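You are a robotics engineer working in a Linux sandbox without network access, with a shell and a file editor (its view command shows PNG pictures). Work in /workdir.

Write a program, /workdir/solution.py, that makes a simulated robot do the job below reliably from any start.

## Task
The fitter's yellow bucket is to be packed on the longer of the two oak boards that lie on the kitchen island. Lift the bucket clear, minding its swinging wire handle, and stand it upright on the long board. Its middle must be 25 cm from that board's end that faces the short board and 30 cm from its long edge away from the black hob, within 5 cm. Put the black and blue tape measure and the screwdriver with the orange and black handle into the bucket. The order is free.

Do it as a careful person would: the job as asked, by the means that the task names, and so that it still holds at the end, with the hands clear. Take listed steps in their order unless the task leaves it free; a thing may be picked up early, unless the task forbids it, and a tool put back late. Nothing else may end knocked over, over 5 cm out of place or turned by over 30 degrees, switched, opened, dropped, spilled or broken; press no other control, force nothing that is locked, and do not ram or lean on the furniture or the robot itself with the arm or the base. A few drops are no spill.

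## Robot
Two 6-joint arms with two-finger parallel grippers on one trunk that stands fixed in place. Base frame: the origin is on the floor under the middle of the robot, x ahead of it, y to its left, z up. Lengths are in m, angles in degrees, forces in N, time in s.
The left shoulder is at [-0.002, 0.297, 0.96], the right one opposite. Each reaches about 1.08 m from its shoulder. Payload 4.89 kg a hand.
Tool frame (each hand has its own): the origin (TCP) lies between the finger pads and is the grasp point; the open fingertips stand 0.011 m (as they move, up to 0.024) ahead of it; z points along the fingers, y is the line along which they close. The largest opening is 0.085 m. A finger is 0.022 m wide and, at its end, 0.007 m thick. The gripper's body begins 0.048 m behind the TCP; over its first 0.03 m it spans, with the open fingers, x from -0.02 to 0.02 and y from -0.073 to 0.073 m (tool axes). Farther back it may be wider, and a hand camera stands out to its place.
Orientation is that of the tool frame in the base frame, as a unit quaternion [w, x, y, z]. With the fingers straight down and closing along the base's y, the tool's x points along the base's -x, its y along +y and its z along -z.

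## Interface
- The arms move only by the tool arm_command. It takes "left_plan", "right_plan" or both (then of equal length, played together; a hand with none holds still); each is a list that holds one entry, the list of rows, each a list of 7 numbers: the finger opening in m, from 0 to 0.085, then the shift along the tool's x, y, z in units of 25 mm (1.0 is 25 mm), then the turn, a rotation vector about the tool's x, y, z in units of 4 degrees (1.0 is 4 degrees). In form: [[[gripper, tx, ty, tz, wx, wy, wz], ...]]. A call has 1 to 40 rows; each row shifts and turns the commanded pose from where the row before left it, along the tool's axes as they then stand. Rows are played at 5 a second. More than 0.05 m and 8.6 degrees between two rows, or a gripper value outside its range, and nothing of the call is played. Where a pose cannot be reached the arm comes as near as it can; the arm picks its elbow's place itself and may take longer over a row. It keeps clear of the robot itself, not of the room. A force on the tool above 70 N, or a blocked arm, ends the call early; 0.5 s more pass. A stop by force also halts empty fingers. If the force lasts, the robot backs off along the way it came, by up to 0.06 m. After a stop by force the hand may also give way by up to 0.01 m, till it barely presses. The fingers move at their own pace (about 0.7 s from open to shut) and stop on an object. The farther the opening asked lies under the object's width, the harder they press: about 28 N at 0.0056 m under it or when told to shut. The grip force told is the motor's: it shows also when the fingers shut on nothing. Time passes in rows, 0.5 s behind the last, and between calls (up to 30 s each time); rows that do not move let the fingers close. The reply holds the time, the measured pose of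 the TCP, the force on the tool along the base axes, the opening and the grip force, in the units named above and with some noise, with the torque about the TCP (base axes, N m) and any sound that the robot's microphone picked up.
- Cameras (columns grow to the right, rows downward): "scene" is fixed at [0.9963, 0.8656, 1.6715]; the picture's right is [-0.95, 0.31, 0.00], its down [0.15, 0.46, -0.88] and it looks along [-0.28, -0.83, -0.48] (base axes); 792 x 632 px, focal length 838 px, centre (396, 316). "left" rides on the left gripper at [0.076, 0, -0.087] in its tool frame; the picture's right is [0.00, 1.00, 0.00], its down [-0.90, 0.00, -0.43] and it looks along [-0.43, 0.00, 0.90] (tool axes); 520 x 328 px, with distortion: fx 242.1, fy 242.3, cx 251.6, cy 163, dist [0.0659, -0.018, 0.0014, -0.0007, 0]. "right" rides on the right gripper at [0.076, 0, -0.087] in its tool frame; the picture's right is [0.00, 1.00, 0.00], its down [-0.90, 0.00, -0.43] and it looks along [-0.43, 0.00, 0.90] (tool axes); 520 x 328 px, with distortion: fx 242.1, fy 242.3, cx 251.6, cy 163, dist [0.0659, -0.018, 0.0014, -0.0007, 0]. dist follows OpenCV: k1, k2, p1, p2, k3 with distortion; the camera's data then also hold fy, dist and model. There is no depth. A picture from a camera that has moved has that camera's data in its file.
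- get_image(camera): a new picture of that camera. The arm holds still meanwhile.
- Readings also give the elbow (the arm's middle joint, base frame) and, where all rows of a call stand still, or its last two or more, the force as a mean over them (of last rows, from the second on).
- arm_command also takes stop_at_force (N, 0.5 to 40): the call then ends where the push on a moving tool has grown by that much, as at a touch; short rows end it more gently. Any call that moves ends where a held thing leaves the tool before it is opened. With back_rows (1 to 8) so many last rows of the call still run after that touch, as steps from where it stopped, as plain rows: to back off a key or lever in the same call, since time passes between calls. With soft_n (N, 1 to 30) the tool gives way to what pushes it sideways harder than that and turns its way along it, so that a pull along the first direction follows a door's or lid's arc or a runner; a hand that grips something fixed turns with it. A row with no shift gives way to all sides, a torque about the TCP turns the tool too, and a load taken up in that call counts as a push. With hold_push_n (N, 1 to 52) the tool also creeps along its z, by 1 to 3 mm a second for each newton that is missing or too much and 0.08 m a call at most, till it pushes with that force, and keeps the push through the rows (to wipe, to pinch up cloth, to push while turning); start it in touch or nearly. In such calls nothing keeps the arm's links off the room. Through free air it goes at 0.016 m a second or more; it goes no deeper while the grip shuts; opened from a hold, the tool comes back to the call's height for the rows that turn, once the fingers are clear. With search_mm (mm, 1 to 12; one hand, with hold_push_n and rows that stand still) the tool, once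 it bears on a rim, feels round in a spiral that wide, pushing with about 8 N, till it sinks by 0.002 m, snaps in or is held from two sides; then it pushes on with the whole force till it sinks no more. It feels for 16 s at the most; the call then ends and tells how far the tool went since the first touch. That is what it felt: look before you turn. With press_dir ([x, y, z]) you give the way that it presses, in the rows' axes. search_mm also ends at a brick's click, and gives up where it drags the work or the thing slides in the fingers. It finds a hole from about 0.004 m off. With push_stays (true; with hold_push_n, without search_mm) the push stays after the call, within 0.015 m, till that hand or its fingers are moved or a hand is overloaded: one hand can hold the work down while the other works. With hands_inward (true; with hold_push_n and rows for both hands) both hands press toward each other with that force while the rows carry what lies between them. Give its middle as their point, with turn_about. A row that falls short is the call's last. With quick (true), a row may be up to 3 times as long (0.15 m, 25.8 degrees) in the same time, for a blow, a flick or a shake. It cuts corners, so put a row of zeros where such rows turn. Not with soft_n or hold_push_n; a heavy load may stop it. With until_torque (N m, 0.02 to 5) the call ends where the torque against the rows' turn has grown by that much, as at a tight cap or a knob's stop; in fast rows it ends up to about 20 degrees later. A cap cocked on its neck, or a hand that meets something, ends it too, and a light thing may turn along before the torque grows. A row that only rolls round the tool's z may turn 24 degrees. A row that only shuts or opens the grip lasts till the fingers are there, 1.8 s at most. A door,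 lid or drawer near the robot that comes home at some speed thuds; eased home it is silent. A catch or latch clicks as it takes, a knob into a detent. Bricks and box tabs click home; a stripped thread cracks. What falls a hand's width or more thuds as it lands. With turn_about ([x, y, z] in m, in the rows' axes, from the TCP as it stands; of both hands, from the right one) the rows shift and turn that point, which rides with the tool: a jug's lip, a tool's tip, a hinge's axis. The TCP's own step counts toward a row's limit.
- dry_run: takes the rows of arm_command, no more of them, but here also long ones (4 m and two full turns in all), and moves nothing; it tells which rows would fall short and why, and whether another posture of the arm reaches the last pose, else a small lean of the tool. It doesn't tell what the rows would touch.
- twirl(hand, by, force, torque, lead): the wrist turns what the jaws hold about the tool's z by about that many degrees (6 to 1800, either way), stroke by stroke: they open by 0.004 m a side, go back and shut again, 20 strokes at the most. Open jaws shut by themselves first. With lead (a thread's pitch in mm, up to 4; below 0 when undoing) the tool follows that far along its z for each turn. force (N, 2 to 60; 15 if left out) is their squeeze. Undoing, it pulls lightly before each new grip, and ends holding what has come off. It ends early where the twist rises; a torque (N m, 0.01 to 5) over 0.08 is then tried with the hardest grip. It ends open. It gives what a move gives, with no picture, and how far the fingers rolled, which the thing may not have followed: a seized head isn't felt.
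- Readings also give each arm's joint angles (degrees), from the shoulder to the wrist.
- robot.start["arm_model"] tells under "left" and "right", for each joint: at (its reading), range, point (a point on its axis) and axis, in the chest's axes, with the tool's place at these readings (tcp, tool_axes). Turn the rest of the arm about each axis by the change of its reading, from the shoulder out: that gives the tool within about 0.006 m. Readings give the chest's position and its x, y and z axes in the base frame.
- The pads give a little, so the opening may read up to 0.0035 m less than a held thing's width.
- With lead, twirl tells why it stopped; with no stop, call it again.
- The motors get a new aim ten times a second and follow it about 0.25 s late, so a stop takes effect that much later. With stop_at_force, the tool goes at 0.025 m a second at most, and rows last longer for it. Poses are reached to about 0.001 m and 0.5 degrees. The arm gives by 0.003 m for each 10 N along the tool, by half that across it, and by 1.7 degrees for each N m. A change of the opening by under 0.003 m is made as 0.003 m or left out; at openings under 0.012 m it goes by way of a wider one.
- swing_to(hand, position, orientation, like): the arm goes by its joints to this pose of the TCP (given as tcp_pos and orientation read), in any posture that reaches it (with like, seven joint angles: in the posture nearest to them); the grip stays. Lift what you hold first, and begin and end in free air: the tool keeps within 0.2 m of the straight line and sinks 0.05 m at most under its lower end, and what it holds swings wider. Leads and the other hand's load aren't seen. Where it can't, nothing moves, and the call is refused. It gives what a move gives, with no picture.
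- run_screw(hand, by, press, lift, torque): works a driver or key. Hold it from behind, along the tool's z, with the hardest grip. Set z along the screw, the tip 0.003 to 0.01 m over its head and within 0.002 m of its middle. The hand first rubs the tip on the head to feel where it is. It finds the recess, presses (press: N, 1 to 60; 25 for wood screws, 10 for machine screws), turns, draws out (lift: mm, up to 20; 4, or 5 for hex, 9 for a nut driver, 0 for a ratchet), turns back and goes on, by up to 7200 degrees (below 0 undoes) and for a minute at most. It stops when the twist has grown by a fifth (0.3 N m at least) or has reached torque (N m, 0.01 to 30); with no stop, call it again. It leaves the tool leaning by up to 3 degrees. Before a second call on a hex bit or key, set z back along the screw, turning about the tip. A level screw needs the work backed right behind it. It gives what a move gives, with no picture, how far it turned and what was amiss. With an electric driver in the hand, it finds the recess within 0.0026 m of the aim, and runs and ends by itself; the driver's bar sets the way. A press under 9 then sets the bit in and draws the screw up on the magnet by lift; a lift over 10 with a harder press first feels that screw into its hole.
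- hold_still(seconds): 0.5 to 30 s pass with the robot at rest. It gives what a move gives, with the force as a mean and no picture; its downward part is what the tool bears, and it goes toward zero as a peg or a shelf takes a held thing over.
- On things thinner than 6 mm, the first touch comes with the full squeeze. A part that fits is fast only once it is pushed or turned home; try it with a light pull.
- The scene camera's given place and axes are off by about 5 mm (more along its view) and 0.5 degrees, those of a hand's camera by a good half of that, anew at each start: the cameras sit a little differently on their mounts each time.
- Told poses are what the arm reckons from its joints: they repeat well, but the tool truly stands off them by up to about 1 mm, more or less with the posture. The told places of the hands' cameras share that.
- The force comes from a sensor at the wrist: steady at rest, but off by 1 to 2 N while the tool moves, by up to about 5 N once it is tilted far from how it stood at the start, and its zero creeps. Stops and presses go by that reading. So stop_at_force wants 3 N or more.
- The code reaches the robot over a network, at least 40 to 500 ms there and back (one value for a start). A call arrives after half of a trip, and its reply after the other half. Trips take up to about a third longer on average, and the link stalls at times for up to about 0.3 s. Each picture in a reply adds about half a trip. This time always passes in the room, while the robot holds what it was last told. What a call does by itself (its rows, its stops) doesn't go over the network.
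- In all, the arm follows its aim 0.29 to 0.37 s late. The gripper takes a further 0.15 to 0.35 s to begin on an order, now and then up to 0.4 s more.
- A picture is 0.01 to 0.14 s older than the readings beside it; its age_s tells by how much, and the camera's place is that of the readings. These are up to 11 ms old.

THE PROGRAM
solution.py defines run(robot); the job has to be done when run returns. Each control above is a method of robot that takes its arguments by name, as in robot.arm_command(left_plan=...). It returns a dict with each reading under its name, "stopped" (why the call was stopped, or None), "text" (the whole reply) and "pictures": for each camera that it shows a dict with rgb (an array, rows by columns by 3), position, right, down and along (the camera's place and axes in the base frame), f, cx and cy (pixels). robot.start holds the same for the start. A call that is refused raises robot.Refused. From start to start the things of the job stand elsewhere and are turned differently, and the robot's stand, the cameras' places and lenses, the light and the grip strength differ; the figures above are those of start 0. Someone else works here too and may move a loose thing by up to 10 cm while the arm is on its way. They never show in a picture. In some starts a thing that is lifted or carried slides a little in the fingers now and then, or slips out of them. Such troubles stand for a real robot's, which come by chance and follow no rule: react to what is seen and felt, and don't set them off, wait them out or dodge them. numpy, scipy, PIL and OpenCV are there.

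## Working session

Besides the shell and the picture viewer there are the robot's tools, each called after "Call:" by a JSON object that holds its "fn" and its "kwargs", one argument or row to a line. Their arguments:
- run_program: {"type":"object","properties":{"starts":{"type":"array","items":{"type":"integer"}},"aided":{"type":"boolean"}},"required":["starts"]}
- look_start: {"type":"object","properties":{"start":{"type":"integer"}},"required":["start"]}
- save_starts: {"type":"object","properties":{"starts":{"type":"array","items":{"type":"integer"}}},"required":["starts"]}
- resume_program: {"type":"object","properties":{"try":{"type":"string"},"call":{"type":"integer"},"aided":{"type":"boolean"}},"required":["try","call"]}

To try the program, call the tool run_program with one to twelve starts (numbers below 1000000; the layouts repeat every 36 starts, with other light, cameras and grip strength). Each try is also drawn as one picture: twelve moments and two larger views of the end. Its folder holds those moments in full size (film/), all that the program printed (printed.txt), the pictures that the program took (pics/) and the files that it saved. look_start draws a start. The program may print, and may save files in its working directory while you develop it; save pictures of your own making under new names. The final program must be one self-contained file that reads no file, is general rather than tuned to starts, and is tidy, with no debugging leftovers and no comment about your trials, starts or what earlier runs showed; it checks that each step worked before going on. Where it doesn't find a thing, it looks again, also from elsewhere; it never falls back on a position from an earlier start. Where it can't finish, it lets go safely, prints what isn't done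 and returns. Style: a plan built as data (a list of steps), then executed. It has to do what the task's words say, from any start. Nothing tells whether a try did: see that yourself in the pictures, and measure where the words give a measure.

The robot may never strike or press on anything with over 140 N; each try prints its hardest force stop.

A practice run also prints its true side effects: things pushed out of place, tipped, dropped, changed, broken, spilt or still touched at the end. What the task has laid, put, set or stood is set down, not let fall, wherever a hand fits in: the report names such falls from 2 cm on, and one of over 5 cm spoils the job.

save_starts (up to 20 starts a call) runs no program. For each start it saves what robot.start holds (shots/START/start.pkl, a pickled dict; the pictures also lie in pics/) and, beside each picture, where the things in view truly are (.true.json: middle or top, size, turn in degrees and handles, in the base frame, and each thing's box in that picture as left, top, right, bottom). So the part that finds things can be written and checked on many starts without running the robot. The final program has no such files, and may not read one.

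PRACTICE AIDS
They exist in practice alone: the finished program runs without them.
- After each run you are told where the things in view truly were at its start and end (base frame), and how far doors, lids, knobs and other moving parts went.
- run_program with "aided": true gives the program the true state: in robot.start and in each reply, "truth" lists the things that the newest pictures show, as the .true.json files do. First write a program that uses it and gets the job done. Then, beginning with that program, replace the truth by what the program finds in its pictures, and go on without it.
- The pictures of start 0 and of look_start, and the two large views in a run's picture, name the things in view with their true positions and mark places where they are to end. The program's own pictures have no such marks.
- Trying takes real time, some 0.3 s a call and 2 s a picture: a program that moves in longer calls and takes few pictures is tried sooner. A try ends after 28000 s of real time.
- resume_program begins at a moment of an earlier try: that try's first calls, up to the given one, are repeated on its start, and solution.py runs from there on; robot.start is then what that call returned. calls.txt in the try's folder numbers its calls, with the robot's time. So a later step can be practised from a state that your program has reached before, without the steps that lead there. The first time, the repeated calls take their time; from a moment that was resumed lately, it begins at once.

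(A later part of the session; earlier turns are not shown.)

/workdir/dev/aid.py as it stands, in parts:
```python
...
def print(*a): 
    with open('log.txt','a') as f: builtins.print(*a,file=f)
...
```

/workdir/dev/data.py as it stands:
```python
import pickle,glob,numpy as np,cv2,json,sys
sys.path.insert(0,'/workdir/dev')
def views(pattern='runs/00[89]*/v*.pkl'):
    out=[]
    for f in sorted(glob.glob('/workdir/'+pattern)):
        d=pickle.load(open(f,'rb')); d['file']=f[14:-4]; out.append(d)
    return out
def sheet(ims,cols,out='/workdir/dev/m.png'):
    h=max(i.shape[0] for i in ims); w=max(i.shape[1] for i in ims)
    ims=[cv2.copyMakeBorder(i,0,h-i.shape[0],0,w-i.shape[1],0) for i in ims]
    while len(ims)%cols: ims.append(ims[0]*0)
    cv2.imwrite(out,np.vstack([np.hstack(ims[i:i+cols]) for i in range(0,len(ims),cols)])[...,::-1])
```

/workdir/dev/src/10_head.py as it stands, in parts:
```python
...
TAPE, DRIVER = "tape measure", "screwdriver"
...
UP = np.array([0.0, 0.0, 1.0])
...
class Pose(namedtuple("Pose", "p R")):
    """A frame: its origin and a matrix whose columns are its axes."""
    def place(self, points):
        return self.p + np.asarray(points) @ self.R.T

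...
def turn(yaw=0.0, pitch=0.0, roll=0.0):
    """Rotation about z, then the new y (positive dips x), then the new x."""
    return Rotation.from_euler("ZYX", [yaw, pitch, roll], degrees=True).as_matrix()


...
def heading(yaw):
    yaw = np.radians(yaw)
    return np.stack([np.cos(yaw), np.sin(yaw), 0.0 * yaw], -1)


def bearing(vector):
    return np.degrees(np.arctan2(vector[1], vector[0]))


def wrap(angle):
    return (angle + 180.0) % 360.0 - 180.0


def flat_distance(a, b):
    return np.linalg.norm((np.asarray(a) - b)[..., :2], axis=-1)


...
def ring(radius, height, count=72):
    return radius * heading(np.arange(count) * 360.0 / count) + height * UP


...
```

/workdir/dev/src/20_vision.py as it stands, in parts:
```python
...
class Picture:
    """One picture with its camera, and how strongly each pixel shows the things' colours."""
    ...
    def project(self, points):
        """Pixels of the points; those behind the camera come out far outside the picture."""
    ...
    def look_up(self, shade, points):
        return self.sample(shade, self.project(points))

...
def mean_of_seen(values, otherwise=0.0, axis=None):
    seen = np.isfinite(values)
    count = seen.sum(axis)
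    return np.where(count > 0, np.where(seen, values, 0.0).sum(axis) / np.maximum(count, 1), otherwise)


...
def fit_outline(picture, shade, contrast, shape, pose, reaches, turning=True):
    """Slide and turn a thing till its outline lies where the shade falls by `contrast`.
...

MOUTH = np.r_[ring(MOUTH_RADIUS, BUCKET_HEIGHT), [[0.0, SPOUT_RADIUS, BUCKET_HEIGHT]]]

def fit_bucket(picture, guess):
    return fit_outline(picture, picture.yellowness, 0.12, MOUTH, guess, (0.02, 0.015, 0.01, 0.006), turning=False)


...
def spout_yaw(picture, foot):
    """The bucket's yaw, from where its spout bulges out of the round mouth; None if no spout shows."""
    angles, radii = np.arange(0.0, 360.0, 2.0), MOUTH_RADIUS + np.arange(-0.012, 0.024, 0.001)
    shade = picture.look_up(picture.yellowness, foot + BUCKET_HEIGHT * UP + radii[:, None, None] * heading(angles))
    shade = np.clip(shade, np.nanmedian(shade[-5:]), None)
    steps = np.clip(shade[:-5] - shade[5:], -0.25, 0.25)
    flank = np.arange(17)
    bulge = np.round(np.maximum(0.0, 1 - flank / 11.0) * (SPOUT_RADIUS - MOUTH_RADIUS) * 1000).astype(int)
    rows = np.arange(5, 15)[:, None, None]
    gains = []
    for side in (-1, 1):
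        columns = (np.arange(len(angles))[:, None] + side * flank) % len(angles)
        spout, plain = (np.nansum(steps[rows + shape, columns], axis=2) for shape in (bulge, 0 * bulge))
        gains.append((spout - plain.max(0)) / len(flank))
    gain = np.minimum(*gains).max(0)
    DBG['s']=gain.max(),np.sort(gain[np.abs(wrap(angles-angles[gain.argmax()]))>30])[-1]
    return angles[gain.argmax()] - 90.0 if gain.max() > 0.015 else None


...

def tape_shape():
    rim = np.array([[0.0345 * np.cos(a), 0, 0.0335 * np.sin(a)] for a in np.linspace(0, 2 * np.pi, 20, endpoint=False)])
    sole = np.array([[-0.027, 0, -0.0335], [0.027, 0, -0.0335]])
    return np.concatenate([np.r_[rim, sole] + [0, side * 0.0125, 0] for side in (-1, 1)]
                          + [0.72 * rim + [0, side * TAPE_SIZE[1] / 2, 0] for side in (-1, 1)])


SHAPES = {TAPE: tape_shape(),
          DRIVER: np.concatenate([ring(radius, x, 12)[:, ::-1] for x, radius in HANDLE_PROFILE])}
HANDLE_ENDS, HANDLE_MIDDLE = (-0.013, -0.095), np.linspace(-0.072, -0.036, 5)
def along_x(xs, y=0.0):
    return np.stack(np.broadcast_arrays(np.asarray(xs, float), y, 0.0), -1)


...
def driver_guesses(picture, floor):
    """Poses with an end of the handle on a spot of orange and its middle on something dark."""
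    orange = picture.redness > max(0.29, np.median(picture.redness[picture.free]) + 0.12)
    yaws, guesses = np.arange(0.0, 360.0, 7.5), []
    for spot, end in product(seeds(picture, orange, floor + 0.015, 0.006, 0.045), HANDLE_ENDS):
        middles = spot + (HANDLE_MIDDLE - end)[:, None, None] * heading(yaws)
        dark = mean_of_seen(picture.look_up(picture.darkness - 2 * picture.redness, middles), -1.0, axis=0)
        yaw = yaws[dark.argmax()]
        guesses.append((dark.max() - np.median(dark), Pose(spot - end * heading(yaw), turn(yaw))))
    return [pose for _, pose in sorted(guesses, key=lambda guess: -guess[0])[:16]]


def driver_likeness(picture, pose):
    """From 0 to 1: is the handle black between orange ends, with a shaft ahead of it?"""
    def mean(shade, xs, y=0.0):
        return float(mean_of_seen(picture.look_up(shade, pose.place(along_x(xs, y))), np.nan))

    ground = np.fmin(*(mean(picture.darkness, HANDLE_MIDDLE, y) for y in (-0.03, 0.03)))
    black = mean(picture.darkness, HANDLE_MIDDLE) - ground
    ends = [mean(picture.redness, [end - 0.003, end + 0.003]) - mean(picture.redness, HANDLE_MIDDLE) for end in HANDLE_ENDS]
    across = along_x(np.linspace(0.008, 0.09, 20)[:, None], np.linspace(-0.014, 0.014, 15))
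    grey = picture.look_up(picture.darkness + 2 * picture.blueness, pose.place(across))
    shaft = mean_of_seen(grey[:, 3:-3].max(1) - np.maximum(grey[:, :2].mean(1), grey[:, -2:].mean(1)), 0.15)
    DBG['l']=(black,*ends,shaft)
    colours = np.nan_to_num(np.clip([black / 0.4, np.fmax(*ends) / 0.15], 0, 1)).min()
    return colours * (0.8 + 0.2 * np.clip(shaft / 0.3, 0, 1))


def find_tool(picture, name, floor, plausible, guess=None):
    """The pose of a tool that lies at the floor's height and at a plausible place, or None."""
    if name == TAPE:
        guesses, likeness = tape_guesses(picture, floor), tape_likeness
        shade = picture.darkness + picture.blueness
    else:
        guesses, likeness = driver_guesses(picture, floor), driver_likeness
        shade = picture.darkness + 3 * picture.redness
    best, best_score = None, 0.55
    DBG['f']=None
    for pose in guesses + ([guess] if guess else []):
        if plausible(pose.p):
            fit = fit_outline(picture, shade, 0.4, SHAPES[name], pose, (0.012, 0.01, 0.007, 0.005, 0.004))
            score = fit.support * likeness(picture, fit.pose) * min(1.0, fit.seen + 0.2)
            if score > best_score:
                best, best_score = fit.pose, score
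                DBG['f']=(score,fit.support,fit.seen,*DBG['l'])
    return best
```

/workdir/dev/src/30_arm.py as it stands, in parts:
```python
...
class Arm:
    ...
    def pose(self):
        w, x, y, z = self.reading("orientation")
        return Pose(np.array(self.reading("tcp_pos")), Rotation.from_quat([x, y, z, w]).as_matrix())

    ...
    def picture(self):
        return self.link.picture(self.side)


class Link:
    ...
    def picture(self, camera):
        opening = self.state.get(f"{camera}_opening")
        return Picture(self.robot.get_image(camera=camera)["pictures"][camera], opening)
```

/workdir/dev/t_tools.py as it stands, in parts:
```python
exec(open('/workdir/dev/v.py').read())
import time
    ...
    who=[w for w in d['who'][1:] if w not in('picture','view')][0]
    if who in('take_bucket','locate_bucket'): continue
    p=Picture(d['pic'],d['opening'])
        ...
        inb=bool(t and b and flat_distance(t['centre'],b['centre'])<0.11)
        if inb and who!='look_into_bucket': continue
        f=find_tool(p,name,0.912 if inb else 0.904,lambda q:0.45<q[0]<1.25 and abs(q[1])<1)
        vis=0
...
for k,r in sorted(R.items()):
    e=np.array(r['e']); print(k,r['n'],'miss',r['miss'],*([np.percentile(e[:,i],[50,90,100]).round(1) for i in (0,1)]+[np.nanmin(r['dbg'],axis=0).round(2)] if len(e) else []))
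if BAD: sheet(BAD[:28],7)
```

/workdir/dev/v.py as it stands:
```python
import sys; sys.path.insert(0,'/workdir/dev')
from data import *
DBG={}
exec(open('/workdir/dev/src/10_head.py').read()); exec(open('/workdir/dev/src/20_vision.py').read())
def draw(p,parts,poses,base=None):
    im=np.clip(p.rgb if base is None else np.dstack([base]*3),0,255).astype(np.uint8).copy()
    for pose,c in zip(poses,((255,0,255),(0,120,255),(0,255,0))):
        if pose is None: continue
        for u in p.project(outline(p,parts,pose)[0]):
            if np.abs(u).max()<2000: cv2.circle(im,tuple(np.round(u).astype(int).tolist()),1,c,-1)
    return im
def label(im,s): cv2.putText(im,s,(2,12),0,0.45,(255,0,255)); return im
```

```bash
cd /workdir && python3 - <<'E'
s=open('dev/src/20_vision.py').read()
a=s.index('def tape_shape('); b=s.index('SHAPES = ')
s=s[:a]+'''def tape_shape():
    rim = ring(0.035, 0.0, 20)[:, [0, 2, 1]]
    body = np.r_[rim, [[-0.033, 0, -0.0335], [0.033, 0, -0.0335]]]
    return np.concatenate([part + [0, side * half, 0] for part, half in ((body, 0.014), (0.7 * rim, 0.019))
                           for side in (-1, 1)])


'''+s[b:]
open('dev/src/20_vision.py','w').write(s)
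exec(open('dev/v.py').read())
V=views(); L=[]
ang=np.arange(0,360,1.); r=np.arange(0.12,0.165,0.0005)
for d in V:
    t=d['truth'].get('bucket'); who=[w for w in d['who'][1:] if w not in('picture','view')][0]
    if not t or who not in ('locate_bucket','look_into_bucket'): continue
    p=Picture(d['pic'],d['opening']); c=np.r_[t['centre'][:2],0.904]; f=fit_bucket(p,Pose(c,turn(t['yaw']))); y=spout_yaw(p,f.pose.p)
    if y is None or abs(wrap(y-t['yaw']))>20 or DBG['s'][0]<0.025:
        a=p.look_up(p.yellowness,f.pose.p+0.265*UP+r[:,None,None]*heading(ang+t['yaw'])[None])
        im=cv2.resize(np.clip(np.nan_to_num(a)*350+30,0,255).astype(np.uint8),None,fx=2.5,fy=2); L.append(label(np.dstack([im]*3).copy(),f"{d['file']} {y} {t['yaw']} {np.round(DBG['s'],3)}"))
print(len(L)); sheet(L[:12],2)
E
python3 dev/t_tools.py 2>&1 | tail -9; cp dev/m.png dev/m2.png
```

```text
10
9.1820228099823 9
('screwdriver', 'bucket') 21 miss 2 [ 2.5  5.  13.9] [  1.7   3.4 179.4] [0.86 0.93 1.   0.98 0.22 0.22 0.08]
('screwdriver', 'far') 21 miss 0 [ 4.3  7.6 15.9] [  1.2   4.7 169.7] [ 0.69  0.78  0.81  0.62  0.15 -0.09 -0.02]
('screwdriver', 'near') 40 miss 0 [3.6 6.9 8.6] [0.4 1.2 2. ] [ 0.76  0.81  0.96  0.94  0.12 -0.04  0.14]
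('screwdriver', 'partial') 39 miss 33 [  4.2 224.7 434.1] [ 1.2 48.2 93.1] [ 0.56  0.62  0.57  0.43  0.21 -0.02  0.15]
('tape measure', 'bucket') 14 miss 0 [2.7 5.5 7.5] [ 2.8 11.8 28.8] [0.92 0.92 1.   0.89 0.02]
('tape measure', 'far') 20 miss 0 [ 3.2  7.2 10.7] [ 3.1  7.2 19.1] [0.93 0.93 1.   0.83 0.1 ]
('tape measure', 'near') 42 miss 0 [1.9 4.3 5.6] [0.6 1.1 3.9] [0.96 0.96 1.   0.99 0.03]
('tape measure', 'partial') 59 miss 40 [ 2.7  3.9 12.5] [ 0.6  2.4 89.1] [0.67 1.   0.47 0.7  0.14]
```

```bash
cd /workdir && cat > dev/t_spout.py <<'E'
exec(open('/workdir/dev/v.py').read())
V=views(*sys.argv[1:]); L=[]; E=[]
ang=np.arange(0,360,1.); r=np.arange(0.12,0.165,0.0005)
for d in V:
    t=d['truth'].get('bucket'); who=[w for w in d['who'][1:] if w not in('picture','view')][0]
    if not t or who not in ('locate_bucket','look_into_bucket'): continue
    p=Picture(d['pic'],d['opening']); c=np.r_[t['centre'][:2],0.904]; f=fit_bucket(p,Pose(c,turn(t['yaw']))); y=spout_yaw(p,f.pose.p)
    E.append((np.nan if y is None else abs(wrap(y-t['yaw'])),*DBG['s']))
    if y is None or abs(wrap(y-t['yaw']))>20:
        a=p.look_up(p.yellowness,f.pose.p+0.265*UP+r[:,None,None]*heading(ang+t['yaw'])[None])
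        im=cv2.resize(np.clip(np.nan_to_num(a)*350+30,0,255).astype(np.uint8),None,fx=2.5,fy=1.6); L.append(label(np.dstack([im]*3).copy(),f"{d['file']} {y} {t['yaw']} {np.round(DBG['s'],3)}"))
E=np.array(E); print(len(L),np.sort(E[:,0])[-8:],np.sort(E[:,1])[:8].round(3),np.sort(E[:,2])[-5:].round(3))
if L: sheet(L[:8],2)
E
python3 dev/t_spout.py
```

```text
6 [  5.   7.  75.  75. 102.  nan  nan  nan] [0.01  0.01  0.01  0.015 0.016 0.017 0.022 0.027] [0.018 0.018 0.02  0.023 0.03 ]
```

View /workdir/dev/m.png

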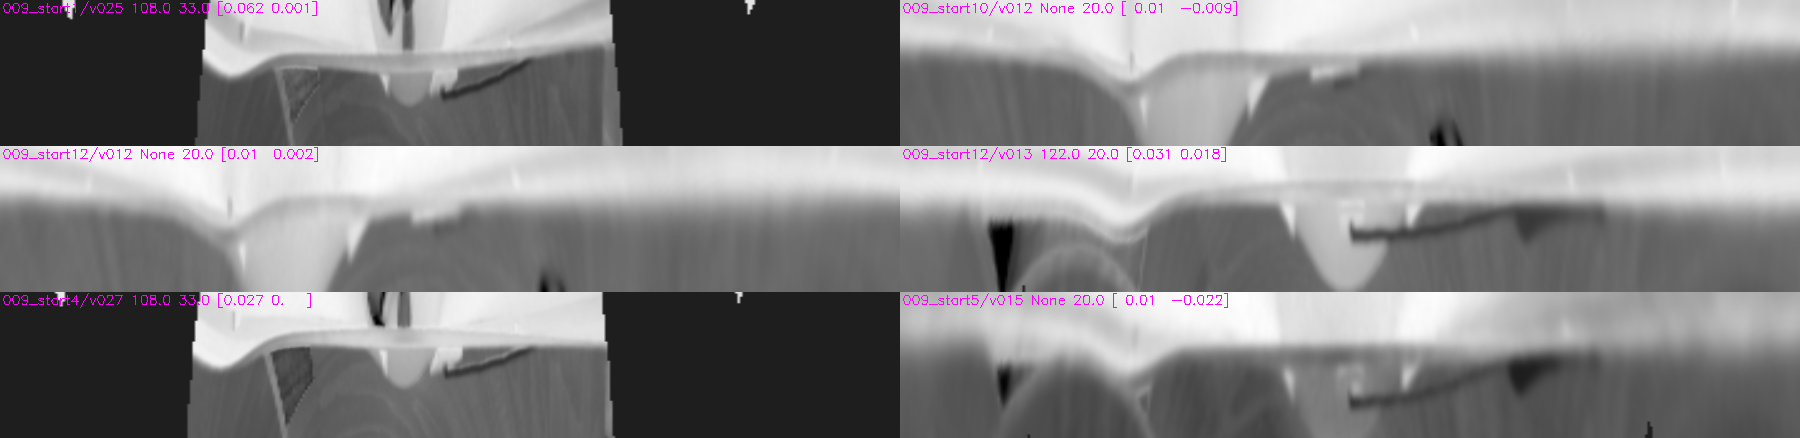

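View /workdir/dev/m2.png

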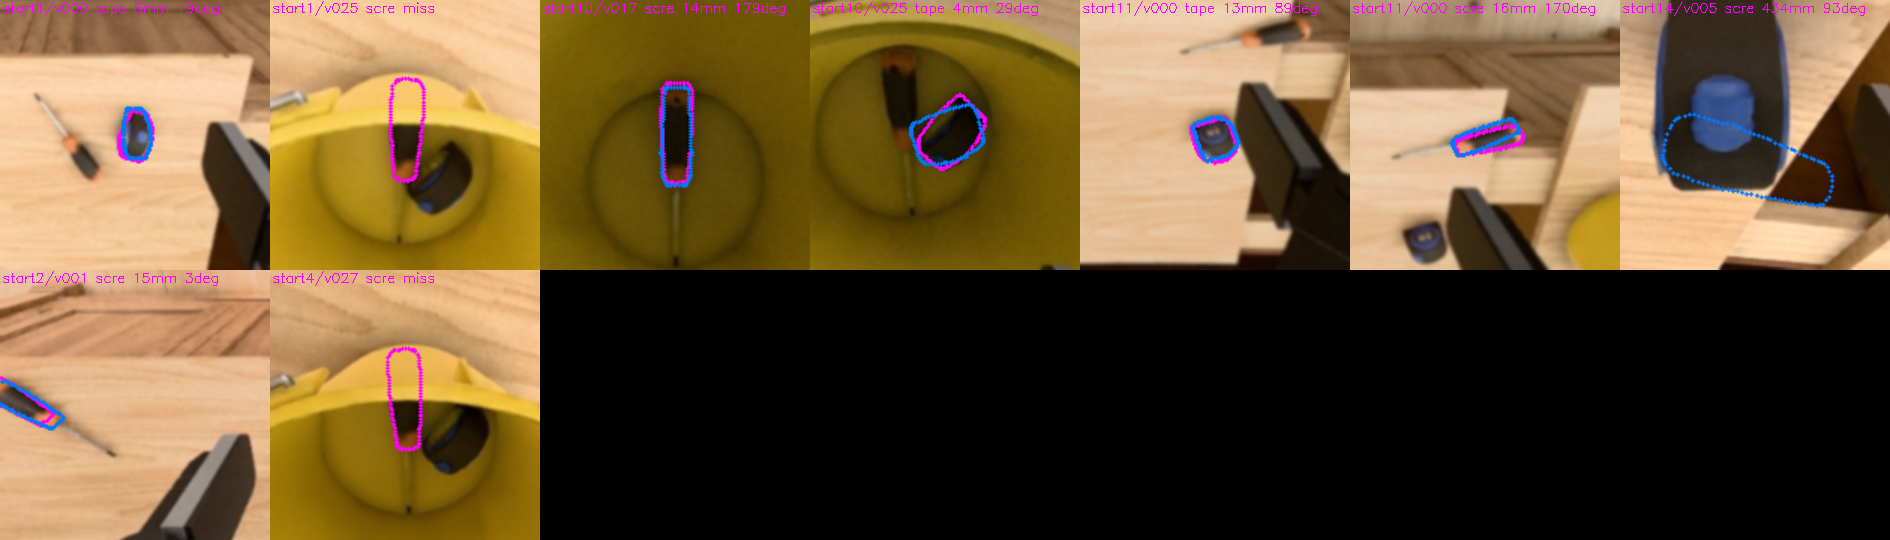

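```bash
cd /workdir && python3 - <<'E'
s=open('dev/src/20_vision.py').read()
s=s.replace('''    shade = np.clip(shade, np.nanmedian(shade[-5:]), None)
    steps = np.clip(shade[:-5] - shade[5:], -0.25, 0.25)
''','''    shade = np.clip(shade, np.nanmedian(shade[:4]) - SPC, None)
    steps = shade[:-5] - shade[5:]
''')
s=s.replace("gain = np.minimum(*gains).max(0)","gain = np.min(np.max(gains, axis=1), axis=0) if SPM else np.minimum(*gains).max(0)")
s=s.replace("if gain.max() > 0.015","if gain.max() > 0.008")
s=s.replace("MOUTH = np","import os;SPC=float(os.environ.get('SPC',.2));SPM=int(os.environ.get('SPM',0))\nMOUTH = np")
open('dev/src/20_vision.py','w').write(s)
E
for c in 0.12 0.16 0.2 0.25; do for m in 0 1; do echo $c $m; SPC=$c SPM=$m python3 dev/t_spout.py; done; done
```

```text
0.12 0
3 [ 3.  3.  3.  3.  5. nan nan nan] [0.    0.002 0.007 0.011 0.019 0.02  0.025 0.029] [0.    0.    0.    0.004 0.009]
0.12 1
1 [ 3.  3.  3.  3.  3.  5.  5. nan] [0.007 0.013 0.02  0.02  0.025 0.032 0.032 0.034] [0.    0.    0.001 0.004 0.009]
0.16 0
3 [ 3.  3.  3.  3.  4. nan nan nan] [0.    0.    0.007 0.013 0.019 0.019 0.024 0.032] [0.    0.001 0.003 0.006 0.012]
0.16 1
1 [ 3.  3.  3.  4.  4.  4.  5. nan] [0.007 0.016 0.019 0.02  0.028 0.032 0.034 0.035] [0.    0.003 0.006 0.007 0.013]
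0.2 0
3 [ 3.  3.  3.  3.  3. 80. nan nan] [0.    0.007 0.009 0.01  0.016 0.016 0.023 0.027] [0.005 0.005 0.008 0.012 0.015]
0.2 1
2 [ 3.  4.  4.  4.  4.  5. 74. nan] [0.007 0.016 0.018 0.025 0.027 0.029 0.032 0.035] [0.005 0.006 0.009 0.014 0.015]
0.25 0
3 [  3.   3.   3.   5.   7.  75. 102.  nan] [0.    0.014 0.016 0.016 0.018 0.021 0.021 0.021] [0.008 0.01  0.012 0.018 0.027]
0.25 1
2 [ 4.  4.  5.  5.  5.  7. 75. 76.] [0.018 0.021 0.021 0.023 0.025 0.027 0.027 0.031] [0.012 0.015 0.021 0.027 0.03 ]
```

```bash
cd /workdir && python3 - <<'E'
s=open('dev/src/20_vision.py').read()
s=s.replace("SPC, None","0.14, None").replace("np.min(np.max(gains, axis=1), axis=0) if SPM else np.minimum(*gains).max(0)","np.max(gains, axis=1).min(0)").replace("gain.max() > 0.008","gain.max() > 0.014")
s=s.replace("import os;SPC=float(os.environ.get('SPC',.2));SPM=int(os.environ.get('SPM',0))\n","")
a=s.index('def driver_likeness('); b=s.index('def find_tool(')
s=s[:a]+'''def driver_likeness(picture, pose):
    """From 0 to 1: is the handle black behind an orange neck, with a shaft ahead of it?"""
    def mean(shade, xs, y=0.0):
        return float(mean_of_seen(picture.look_up(shade, pose.place(along_x(xs, y))), np.nan))

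    ground = np.fmin(*(mean(picture.darkness, HANDLE_MIDDLE, y) for y in (-0.03, 0.03)))
    neck = HANDLE_ENDS[0] + np.array([-0.003, 0.003])
    black = mean(picture.darkness, HANDLE_MIDDLE) - ground
    orange = mean(picture.redness, neck) - mean(picture.redness, HANDLE_MIDDLE)
    lighter = mean(picture.darkness, HANDLE_MIDDLE) - mean(picture.darkness, neck)
    across = pose.place(along_x(np.linspace(0.008, 0.09, 20)[:, None], np.linspace(-0.014, 0.014, 15)))
    colour = np.stack([picture.look_up(picture.darkness, across), 3 * picture.look_up(picture.yellowness, across)])
    apart = np.minimum(*(np.abs(colour[..., 3:-3] - side.mean(2, keepdims=True)).sum(0)
                         for side in (colour[..., :2], colour[..., -2:]))).max(1)
    shaft = np.median(np.nan_to_num(apart, nan=0.18))
    DBG['l']=(black,orange,lighter,shaft)
    handle = np.nan_to_num(np.clip([black / 0.4, orange / 0.1, lighter / 0.15], 0, 1)).min()
    return handle * np.interp(shaft, [0.08, 0.28], [0.7, 1.0])


'''+s[b:]
s=s.replace("best, best_score = None, 0.55","best, best_score = None, 0.6")
open('dev/src/20_vision.py','w').write(s)
t=open('dev/t_tools.py').read()
t=t.replace("        f=find_tool(p,name","""        if inb: p=Picture(d['pic'],d['opening']); p.free&=cv2.fillPoly(np.zeros(p.free.shape,np.uint8),[np.clip(p.project(np.r_[b['centre'][:2],0.904]+ring(0.128,0.265)),-3000,3000).astype(np.int32)],1)>0
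        f=find_tool(p,name""").replace("[np.nanmin(r['dbg'],axis=0).round(2)]","[np.nanmin(r['dbg'],axis=0).round(2)]")
open('dev/t_tools.py','w').write(t)
E
python3 dev/t_tools.py
```

```text
8.907228469848633 9
('screwdriver', 'bucket') 21 miss 2 [ 2.7  7.3 17.3] [  1.7  37.8 176.3] [0.76 0.93 1.   0.98 0.23 0.44 0.16]
('screwdriver', 'far') 21 miss 0 [ 4.3  8.1 22.3] [  2.    4.9 179.6] [0.67 0.78 0.8  0.63 0.15 0.21 0.14]
('screwdriver', 'near') 40 miss 0 [ 3.6  7.  16.6] [  0.4   1.4 175.2] [0.66 0.78 0.96 0.94 0.19 0.42 0.18]
('screwdriver', 'partial') 39 miss 35 [ 4.2 12.5 15.5] [0.7 1.4 1.6] [0.64 0.88 0.57 0.67 0.2  0.62 0.18]
('tape measure', 'bucket') 14 miss 0 [2.7 5.5 7.5] [ 3.9 11.8 28.8] [0.88 0.92 0.68 0.89 0.02]
('tape measure', 'far') 20 miss 0 [ 3.2  7.2 10.7] [ 3.1  7.2 19.1] [0.93 0.93 1.   0.83 0.1 ]
('tape measure', 'near') 42 miss 0 [1.9 4.3 5.6] [0.6 1.1 3.9] [0.96 0.96 1.   0.99 0.03]
('tape measure', 'partial') 59 miss 40 [ 2.7  3.9 12.5] [ 0.6  2.4 89.1] [0.67 1.   0.47 0.7  0.14]
```

View /workdir/dev/m.png

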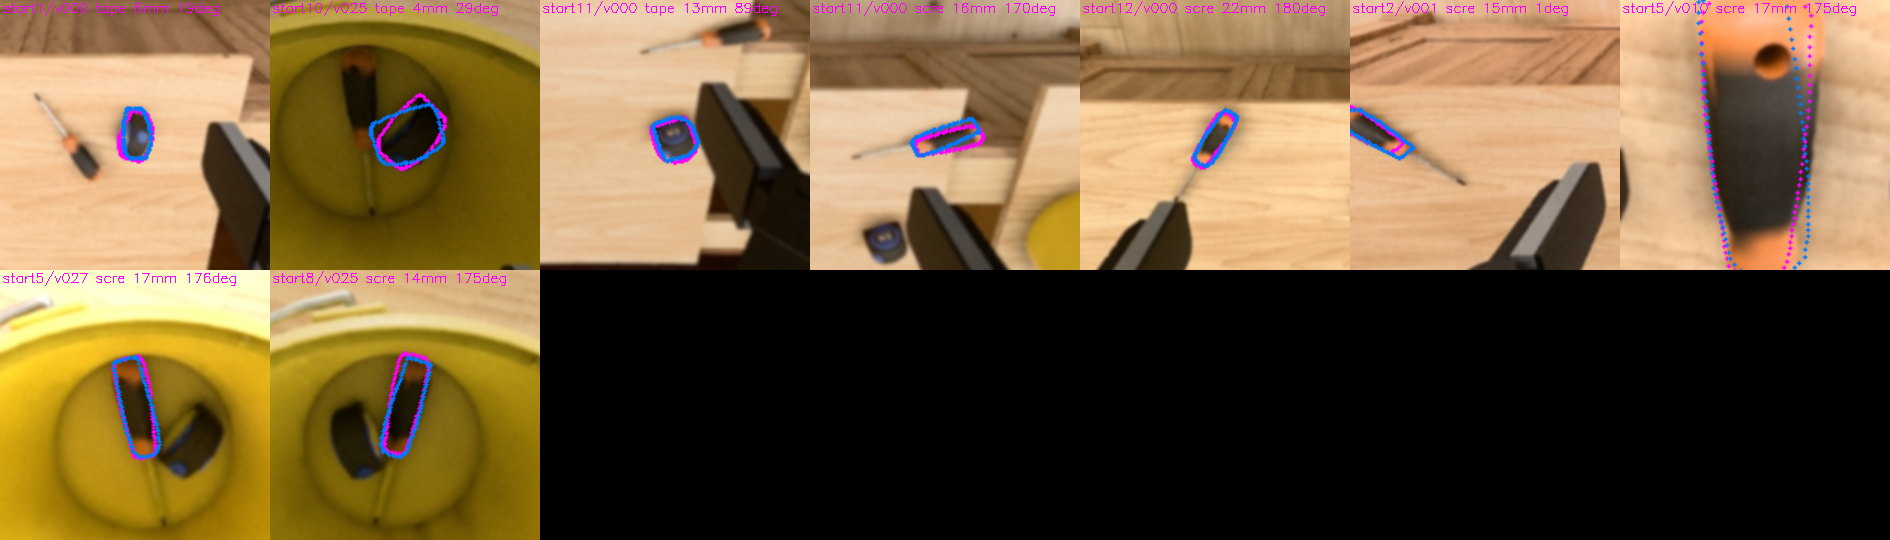

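```bash
cd /workdir && cat > dev/t.py <<'E'
exec(open('/workdir/dev/v.py').read())
out={}
for d in views():
    t=d['truth'].get('cross screwdriver'); b=d['truth'].get('bucket')
    if d['cam']=='scene' or d['opening']<0.08 or not t or (b and flat_distance(t['centre'],b['centre'])<0.11): continue
    p=Picture(d['pic'],d['opening']); c=np.array(t['centre']); P=Pose(c,turn(bearing(c-t['handles'][0])))
    if np.isfinite(p.look_up(p.darkness,P.place(SHAPES[DRIVER]))).mean()<0.97: continue
    sh=p.darkness+3*p.redness; row=[]
    for Q in (P,Pose(P.place([-0.108,0,0]),turn(P.yaw+180))):
        f=fit_outline(p,sh,0.4,SHAPES[DRIVER],Q,(0.012,0.01,0.007,0.005,0.004)); Q=f.pose
        across=Q.place(along_x(np.linspace(0.006,0.06,12)[:,None],np.linspace(-0.014,0.014,15))); r=[f.support]
        for g in (p.darkness,p.blueness,p.darkness+2*p.blueness,p.darkness+4*p.blueness):
            g=p.look_up(g,across); v=g[:,3:-3].max(1)-np.maximum(g[:,:2].mean(1),g[:,-2:].mean(1)); r.append(np.nanmedian(v) if np.isfinite(v).sum()>2 else np.nan)
        g=p.look_up(p.darkness,Q.place(along_x(np.linspace(-0.1,-0.008,24)))); r.append(np.nanmean(np.sort(g)[:12])*0+np.nanmean(g[:6])-np.nanmean(g[-6:]))
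        row.append(r)
    out.setdefault('far' if np.linalg.norm(c-p.camera.p)>0.3 else 'near',[]).append(row)
np.set_printoptions(precision=2,suppress=True)
for k,v in out.items():
    v=np.array(v); print(k,len(v)); print(np.nanpercentile(v[:,0],[0,10,50],axis=0)); print(np.nanpercentile(v[:,1],[50,90,100],axis=0)); print(np.nanmin(v[:,0]-v[:,1],axis=0))
E
python3 dev/t.py
```

```text
far 34
[[ 0.05 -0.02 -0.1  -0.18 -0.37 -0.61]
 [ 0.09 -0.02 -0.04 -0.07 -0.14 -0.31]
 [ 0.98  0.12  0.17  0.46  0.9  -0.01]]
[[ 0.96  0.   -0.   -0.   -0.01  0.02]
 [ 1.    0.02  0.01  0.01  0.04  0.31]
 [ 1.    0.16  0.02  0.03  0.07  0.62]]
[-0.01 -0.02 -0.09 -0.17 -0.36 -1.24]
near 40
[[ 0.81  0.19 -0.02  0.22  0.05 -0.84]
 [ 0.88  0.21  0.17  0.65  1.07 -0.41]
 [ 0.98  0.3   0.32  0.77  1.42  0.17]]
[[0.9  0.02 0.   0.01 0.   0.  ]
 [0.98 0.05 0.03 0.03 0.09 0.42]
 [1.   0.09 0.06 0.08 0.19 0.93]]
[-0.01  0.1  -0.07  0.15 -0.13 -1.77]
```

```bash
cd /workdir && python3 - <<'E'
s=open('dev/src/20_vision.py').read()
a=s.index('    across = pose.place(along_x(np.linspace(0.008'); b=s.index("    DBG['l']=(black")
s=s[:a]+'''    across = along_x(np.linspace(0.006, 0.06, 12)[:, None], np.linspace(-0.014, 0.014, 15))
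    grey = picture.look_up(picture.darkness + 2 * picture.blueness, pose.place(across))
    ridge = grey[:, 3:-3].max(1) - np.maximum(grey[:, :2].mean(1), grey[:, -2:].mean(1))
    shaft = np.nanmedian(ridge) if np.isfinite(ridge).sum() > 2 else 0.12
'''+s[b:]
s=s.replace("[0.08, 0.28], [0.7, 1.0]","[0.04, 0.2], [0.75, 1.0]")
open('dev/src/20_vision.py','w').write(s)
E
python3 dev/t_tools.py
```

```text
9.098168134689331 11
('screwdriver', 'bucket') 21 miss 2 [ 2.7 17.7 21.4] [  2.  177.3 179.5] [0.79 0.94 1.   0.98 0.23 0.28 0.08]
('screwdriver', 'far') 21 miss 0 [ 4.3  7.6 15.9] [  1.2   4.7 169.7] [ 0.64  0.78  0.81  0.62  0.15  0.21 -0.02]
('screwdriver', 'near') 40 miss 0 [ 3.6  7.  16.6] [  0.4   1.4 175.2] [0.63 0.78 0.96 0.94 0.19 0.42 0.07]
('screwdriver', 'partial') 39 miss 35 [ 4.2 12.4 15.3] [1.  2.8 3.4] [0.75 0.88 0.57 0.74 0.21 0.64 0.44]
('tape measure', 'bucket') 14 miss 0 [2.7 5.5 7.5] [ 3.9 11.8 28.8] [0.88 0.92 0.68 0.89 0.02]
('tape measure', 'far') 20 miss 0 [ 3.2  7.2 10.7] [ 3.1  7.2 19.1] [0.93 0.93 1.   0.83 0.1 ]
('tape measure', 'near') 42 miss 0 [1.9 4.3 5.6] [0.6 1.1 3.9] [0.96 0.96 1.   0.99 0.03]
('tape measure', 'partial') 59 miss 40 [ 2.7  3.9 12.5] [ 0.6  2.4 89.1] [0.67 1.   0.47 0.7  0.14]
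```

View /workdir/dev/m.png

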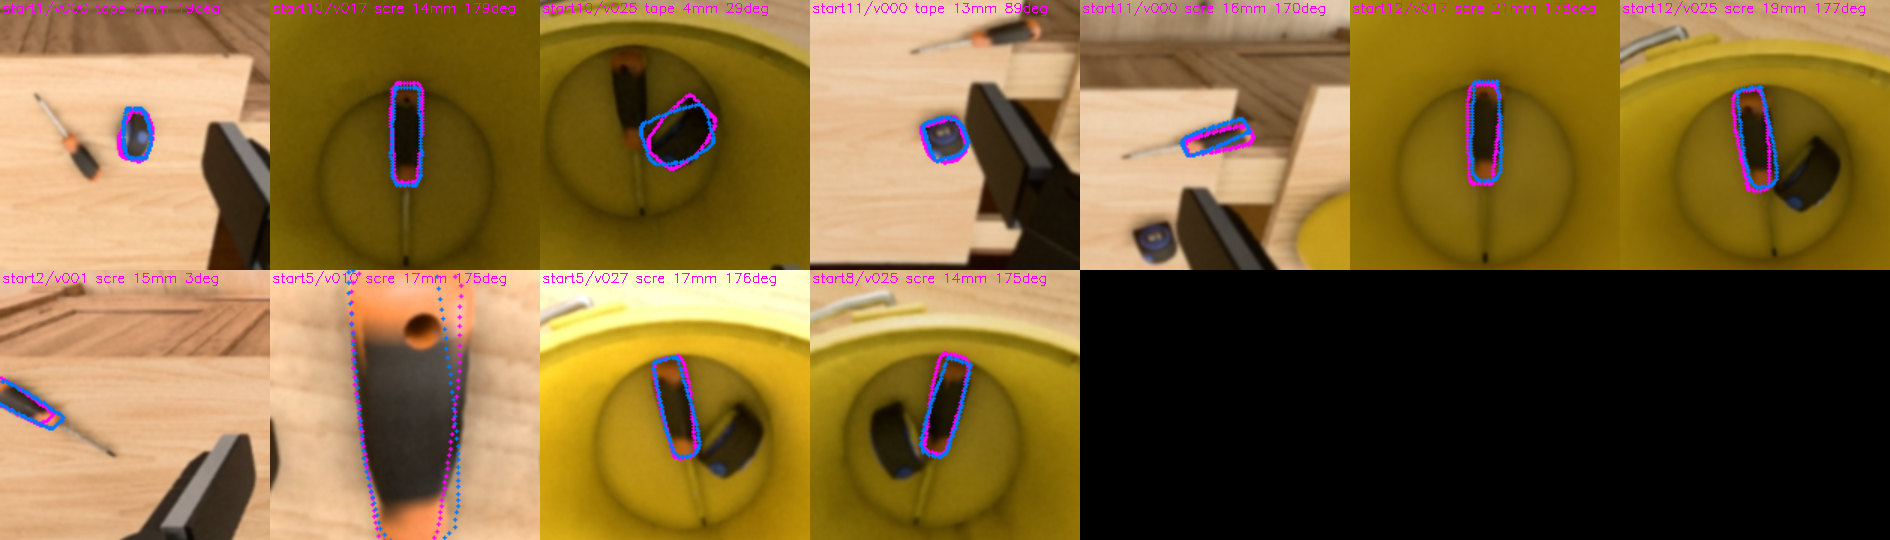

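```bash
cd /workdir && cat > dev/t.py <<'E'
exec(open('/workdir/dev/v.py').read())
V={d['file']:d for d in views()}
for k in ('009_start5/v010','009_start11/v000'):
    d=V[k]; p=Picture(d['pic'],d['opening']); t=d['truth']['cross screwdriver']; c=np.array(t['centre']); P=Pose(c,turn(bearing(c-t['handles'][0])))
    print(k,c,P.yaw)
    for g in driver_guesses(p,0.904)[:6]+[P]:
        f=fit_outline(p,p.darkness+3*p.redness,0.4,SHAPES[DRIVER],g,(0.012,0.01,0.007,0.005,0.004)); l=driver_likeness(p,f.pose)
        print(g.p.round(3),round(g.yaw),'->',f.pose.p.round(3),round(f.pose.yaw),round(f.support,2),round(f.seen,2),round(l,2),np.round(DBG['l'],2))
E
python3 dev/t.py
```

```text
009_start5/v010 [ 0.62  -0.396  0.919] 12.094757077012048
[ 0.626 -0.402  0.919] 7 -> [ 0.616 -0.396  0.919] 12 0.92 1.0 0.52 [1.1  0.12 0.08 0.2 ]
[ 0.519 -0.417  0.919] -173 -> [ 0.512 -0.424  0.919] -162 0.73 1.0 0.8 [1.12 0.17 1.08 0.07]
[ 0.628 -0.39   0.919] 22 -> [ 0.616 -0.396  0.919] 12 0.91 1.0 0.64 [1.1  0.12 0.1  0.23]
[ 0.528 -0.432  0.919] -158 -> [ 0.517 -0.423  0.919] -163 0.78 1.0 0.8 [1.18 0.19 1.09 0.07]
[ 0.62  -0.396  0.919] 12 -> [ 0.616 -0.396  0.919] 12 0.92 1.0 0.53 [1.1  0.12 0.08 0.22]
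009_start11/v000 [ 0.611 -0.006  0.919] -74.47588900324573
[ 0.794 -0.077  0.919] -68 -> [ 0.798 -0.075  0.919] -72 0.91 0.6 0.0 [ 0.83  0.11 -0.37  0.02]
[0.753 0.023 0.919] 112 -> [0.76  0.025 0.919] 114 0.91 0.6 0.0 [0.74  nan  nan 0.12]
[ 0.604 -0.006  0.919] -68 -> [ 0.613 -0.009  0.919] -61 0.85 1.0 0.75 [ 1.46  0.11  1.18 -0.14]
[0.563 0.094 0.919] 112 -> [0.564 0.087 0.919] 117 0.86 1.0 0.75 [ 1.38  0.16  0.56 -0.02]
[ 0.607 -0.008  0.919] -68 -> [ 0.612 -0.01   0.919] -66 0.79 1.0 0.75 [ 1.29  0.15  1.04 -0.13]
[0.565 0.092 0.919] 112 -> [0.566 0.086 0.919] 116 0.86 1.0 0.75 [ 1.33  0.18  0.46 -0.02]
[ 0.611 -0.006  0.919] -74 -> [ 0.607 -0.013  0.919] -77 0.88 1.0 1.0 [0.95 0.21 0.73 0.37]
```

```bash
cd /workdir && python3 - <<'E'
s=open('dev/src/20_vision.py').read()
a=s.index('def driver_likeness('); b=s.index('    across = along_x(np.linspace(0.006')
s=s[:a]+'''def driver_likeness(picture, pose):
    """From 0 to 1: is the handle black behind an orange neck, with a shaft ahead of it?"""
    def colour(xs, y=0.0, z=0.008):
        points = pose.place(along_x(xs, y) + z * UP)
        return np.stack([picture.look_up(picture.darkness, points), picture.look_up(picture.redness, points)])

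    middle = mean_of_seen(colour(HANDLE_MIDDLE), np.nan, axis=1)
    ground = np.fmin(*(mean_of_seen(colour(HANDLE_MIDDLE, y, 0.0)[0], np.nan) for y in (-0.03, 0.03)))
    black = middle[0] - ground
    neck = np.nan_to_num(colour(np.linspace(-0.018, -0.006, 5)) - middle[:, None])
    orange = np.minimum(-neck[0] / 0.15, neck[1] / 0.1).max()
'''+s[b:]
s=s.replace("DBG['l']=(black,orange,lighter,shaft)","DBG['l']=(black,orange,shaft)").replace("[black / 0.4, orange / 0.1, lighter / 0.15]","[black / 0.4, orange]")
s=s.replace('''        yaw = yaws[dark.argmax()]
        guesses.append((dark.max() - np.median(dark), Pose(spot - end * heading(yaw), turn(yaw))))
    return [pose for _, pose in sorted(guesses, key=lambda guess: -guess[0])[:16]]''','''        guesses += [(dark.max() - np.median(dark), Pose(spot - end * heading(yaw), turn(yaw)))
                    for yaw in yaws[dark.argmax()] + [-8, 0, 8]]
    return [pose for _, pose in sorted(guesses, key=lambda guess: -guess[0])[:48]]''')
open('dev/src/20_vision.py','w').write(s)
t=open('dev/t_tools.py').read()
t=t.replace("lambda q:0.45<q[0]<1.25 and abs(q[1])<1","(lambda q:flat_distance(q,b['centre'])<(0.045 if name==DRIVER else 0.1)) if inb else lambda q:0.45<q[0]<1.25 and abs(q[1])<1")
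open('dev/t_tools.py','w').write(t)
E
python3 dev/t_tools.py
```

```text
14.29215931892395 6
('screwdriver', 'bucket') 21 miss 2 [2.5 4.8 5.3] [1.9 3.8 3.9] [0.7  0.94 1.   0.98 2.22 0.02]
('screwdriver', 'far') 21 miss 0 [ 4.8  7.7 21. ] [1.2 4.9 6.8] [0.8  0.8  0.81 0.72 1.47 0.29]
('screwdriver', 'near') 40 miss 0 [ 3.5  6.8 17.4] [0.4 1.  2. ] [0.77 0.81 0.88 0.95 2.34 0.12]
('screwdriver', 'partial') 39 miss 34 [ 5.6 12.  15.4] [1.6 4.5 6.1] [0.68 0.88 0.5  0.71 1.9  0.18]
('tape measure', 'bucket') 14 miss 0 [2.7 5.5 7.5] [ 3.9 11.8 28.8] [0.88 0.92 0.68 0.89 0.02]
('tape measure', 'far') 20 miss 0 [ 3.2  7.2 10.7] [ 3.1  7.2 19.1] [0.93 0.93 1.   0.83 0.1 ]
('tape measure', 'near') 42 miss 0 [1.9 4.3 5.6] [0.6 1.1 3.9] [0.96 0.96 1.   0.99 0.03]
('tape measure', 'partial') 59 miss 40 [ 2.7  3.9 12.5] [ 0.6  2.4 89.1] [0.67 1.   0.47 0.7  0.14]
```

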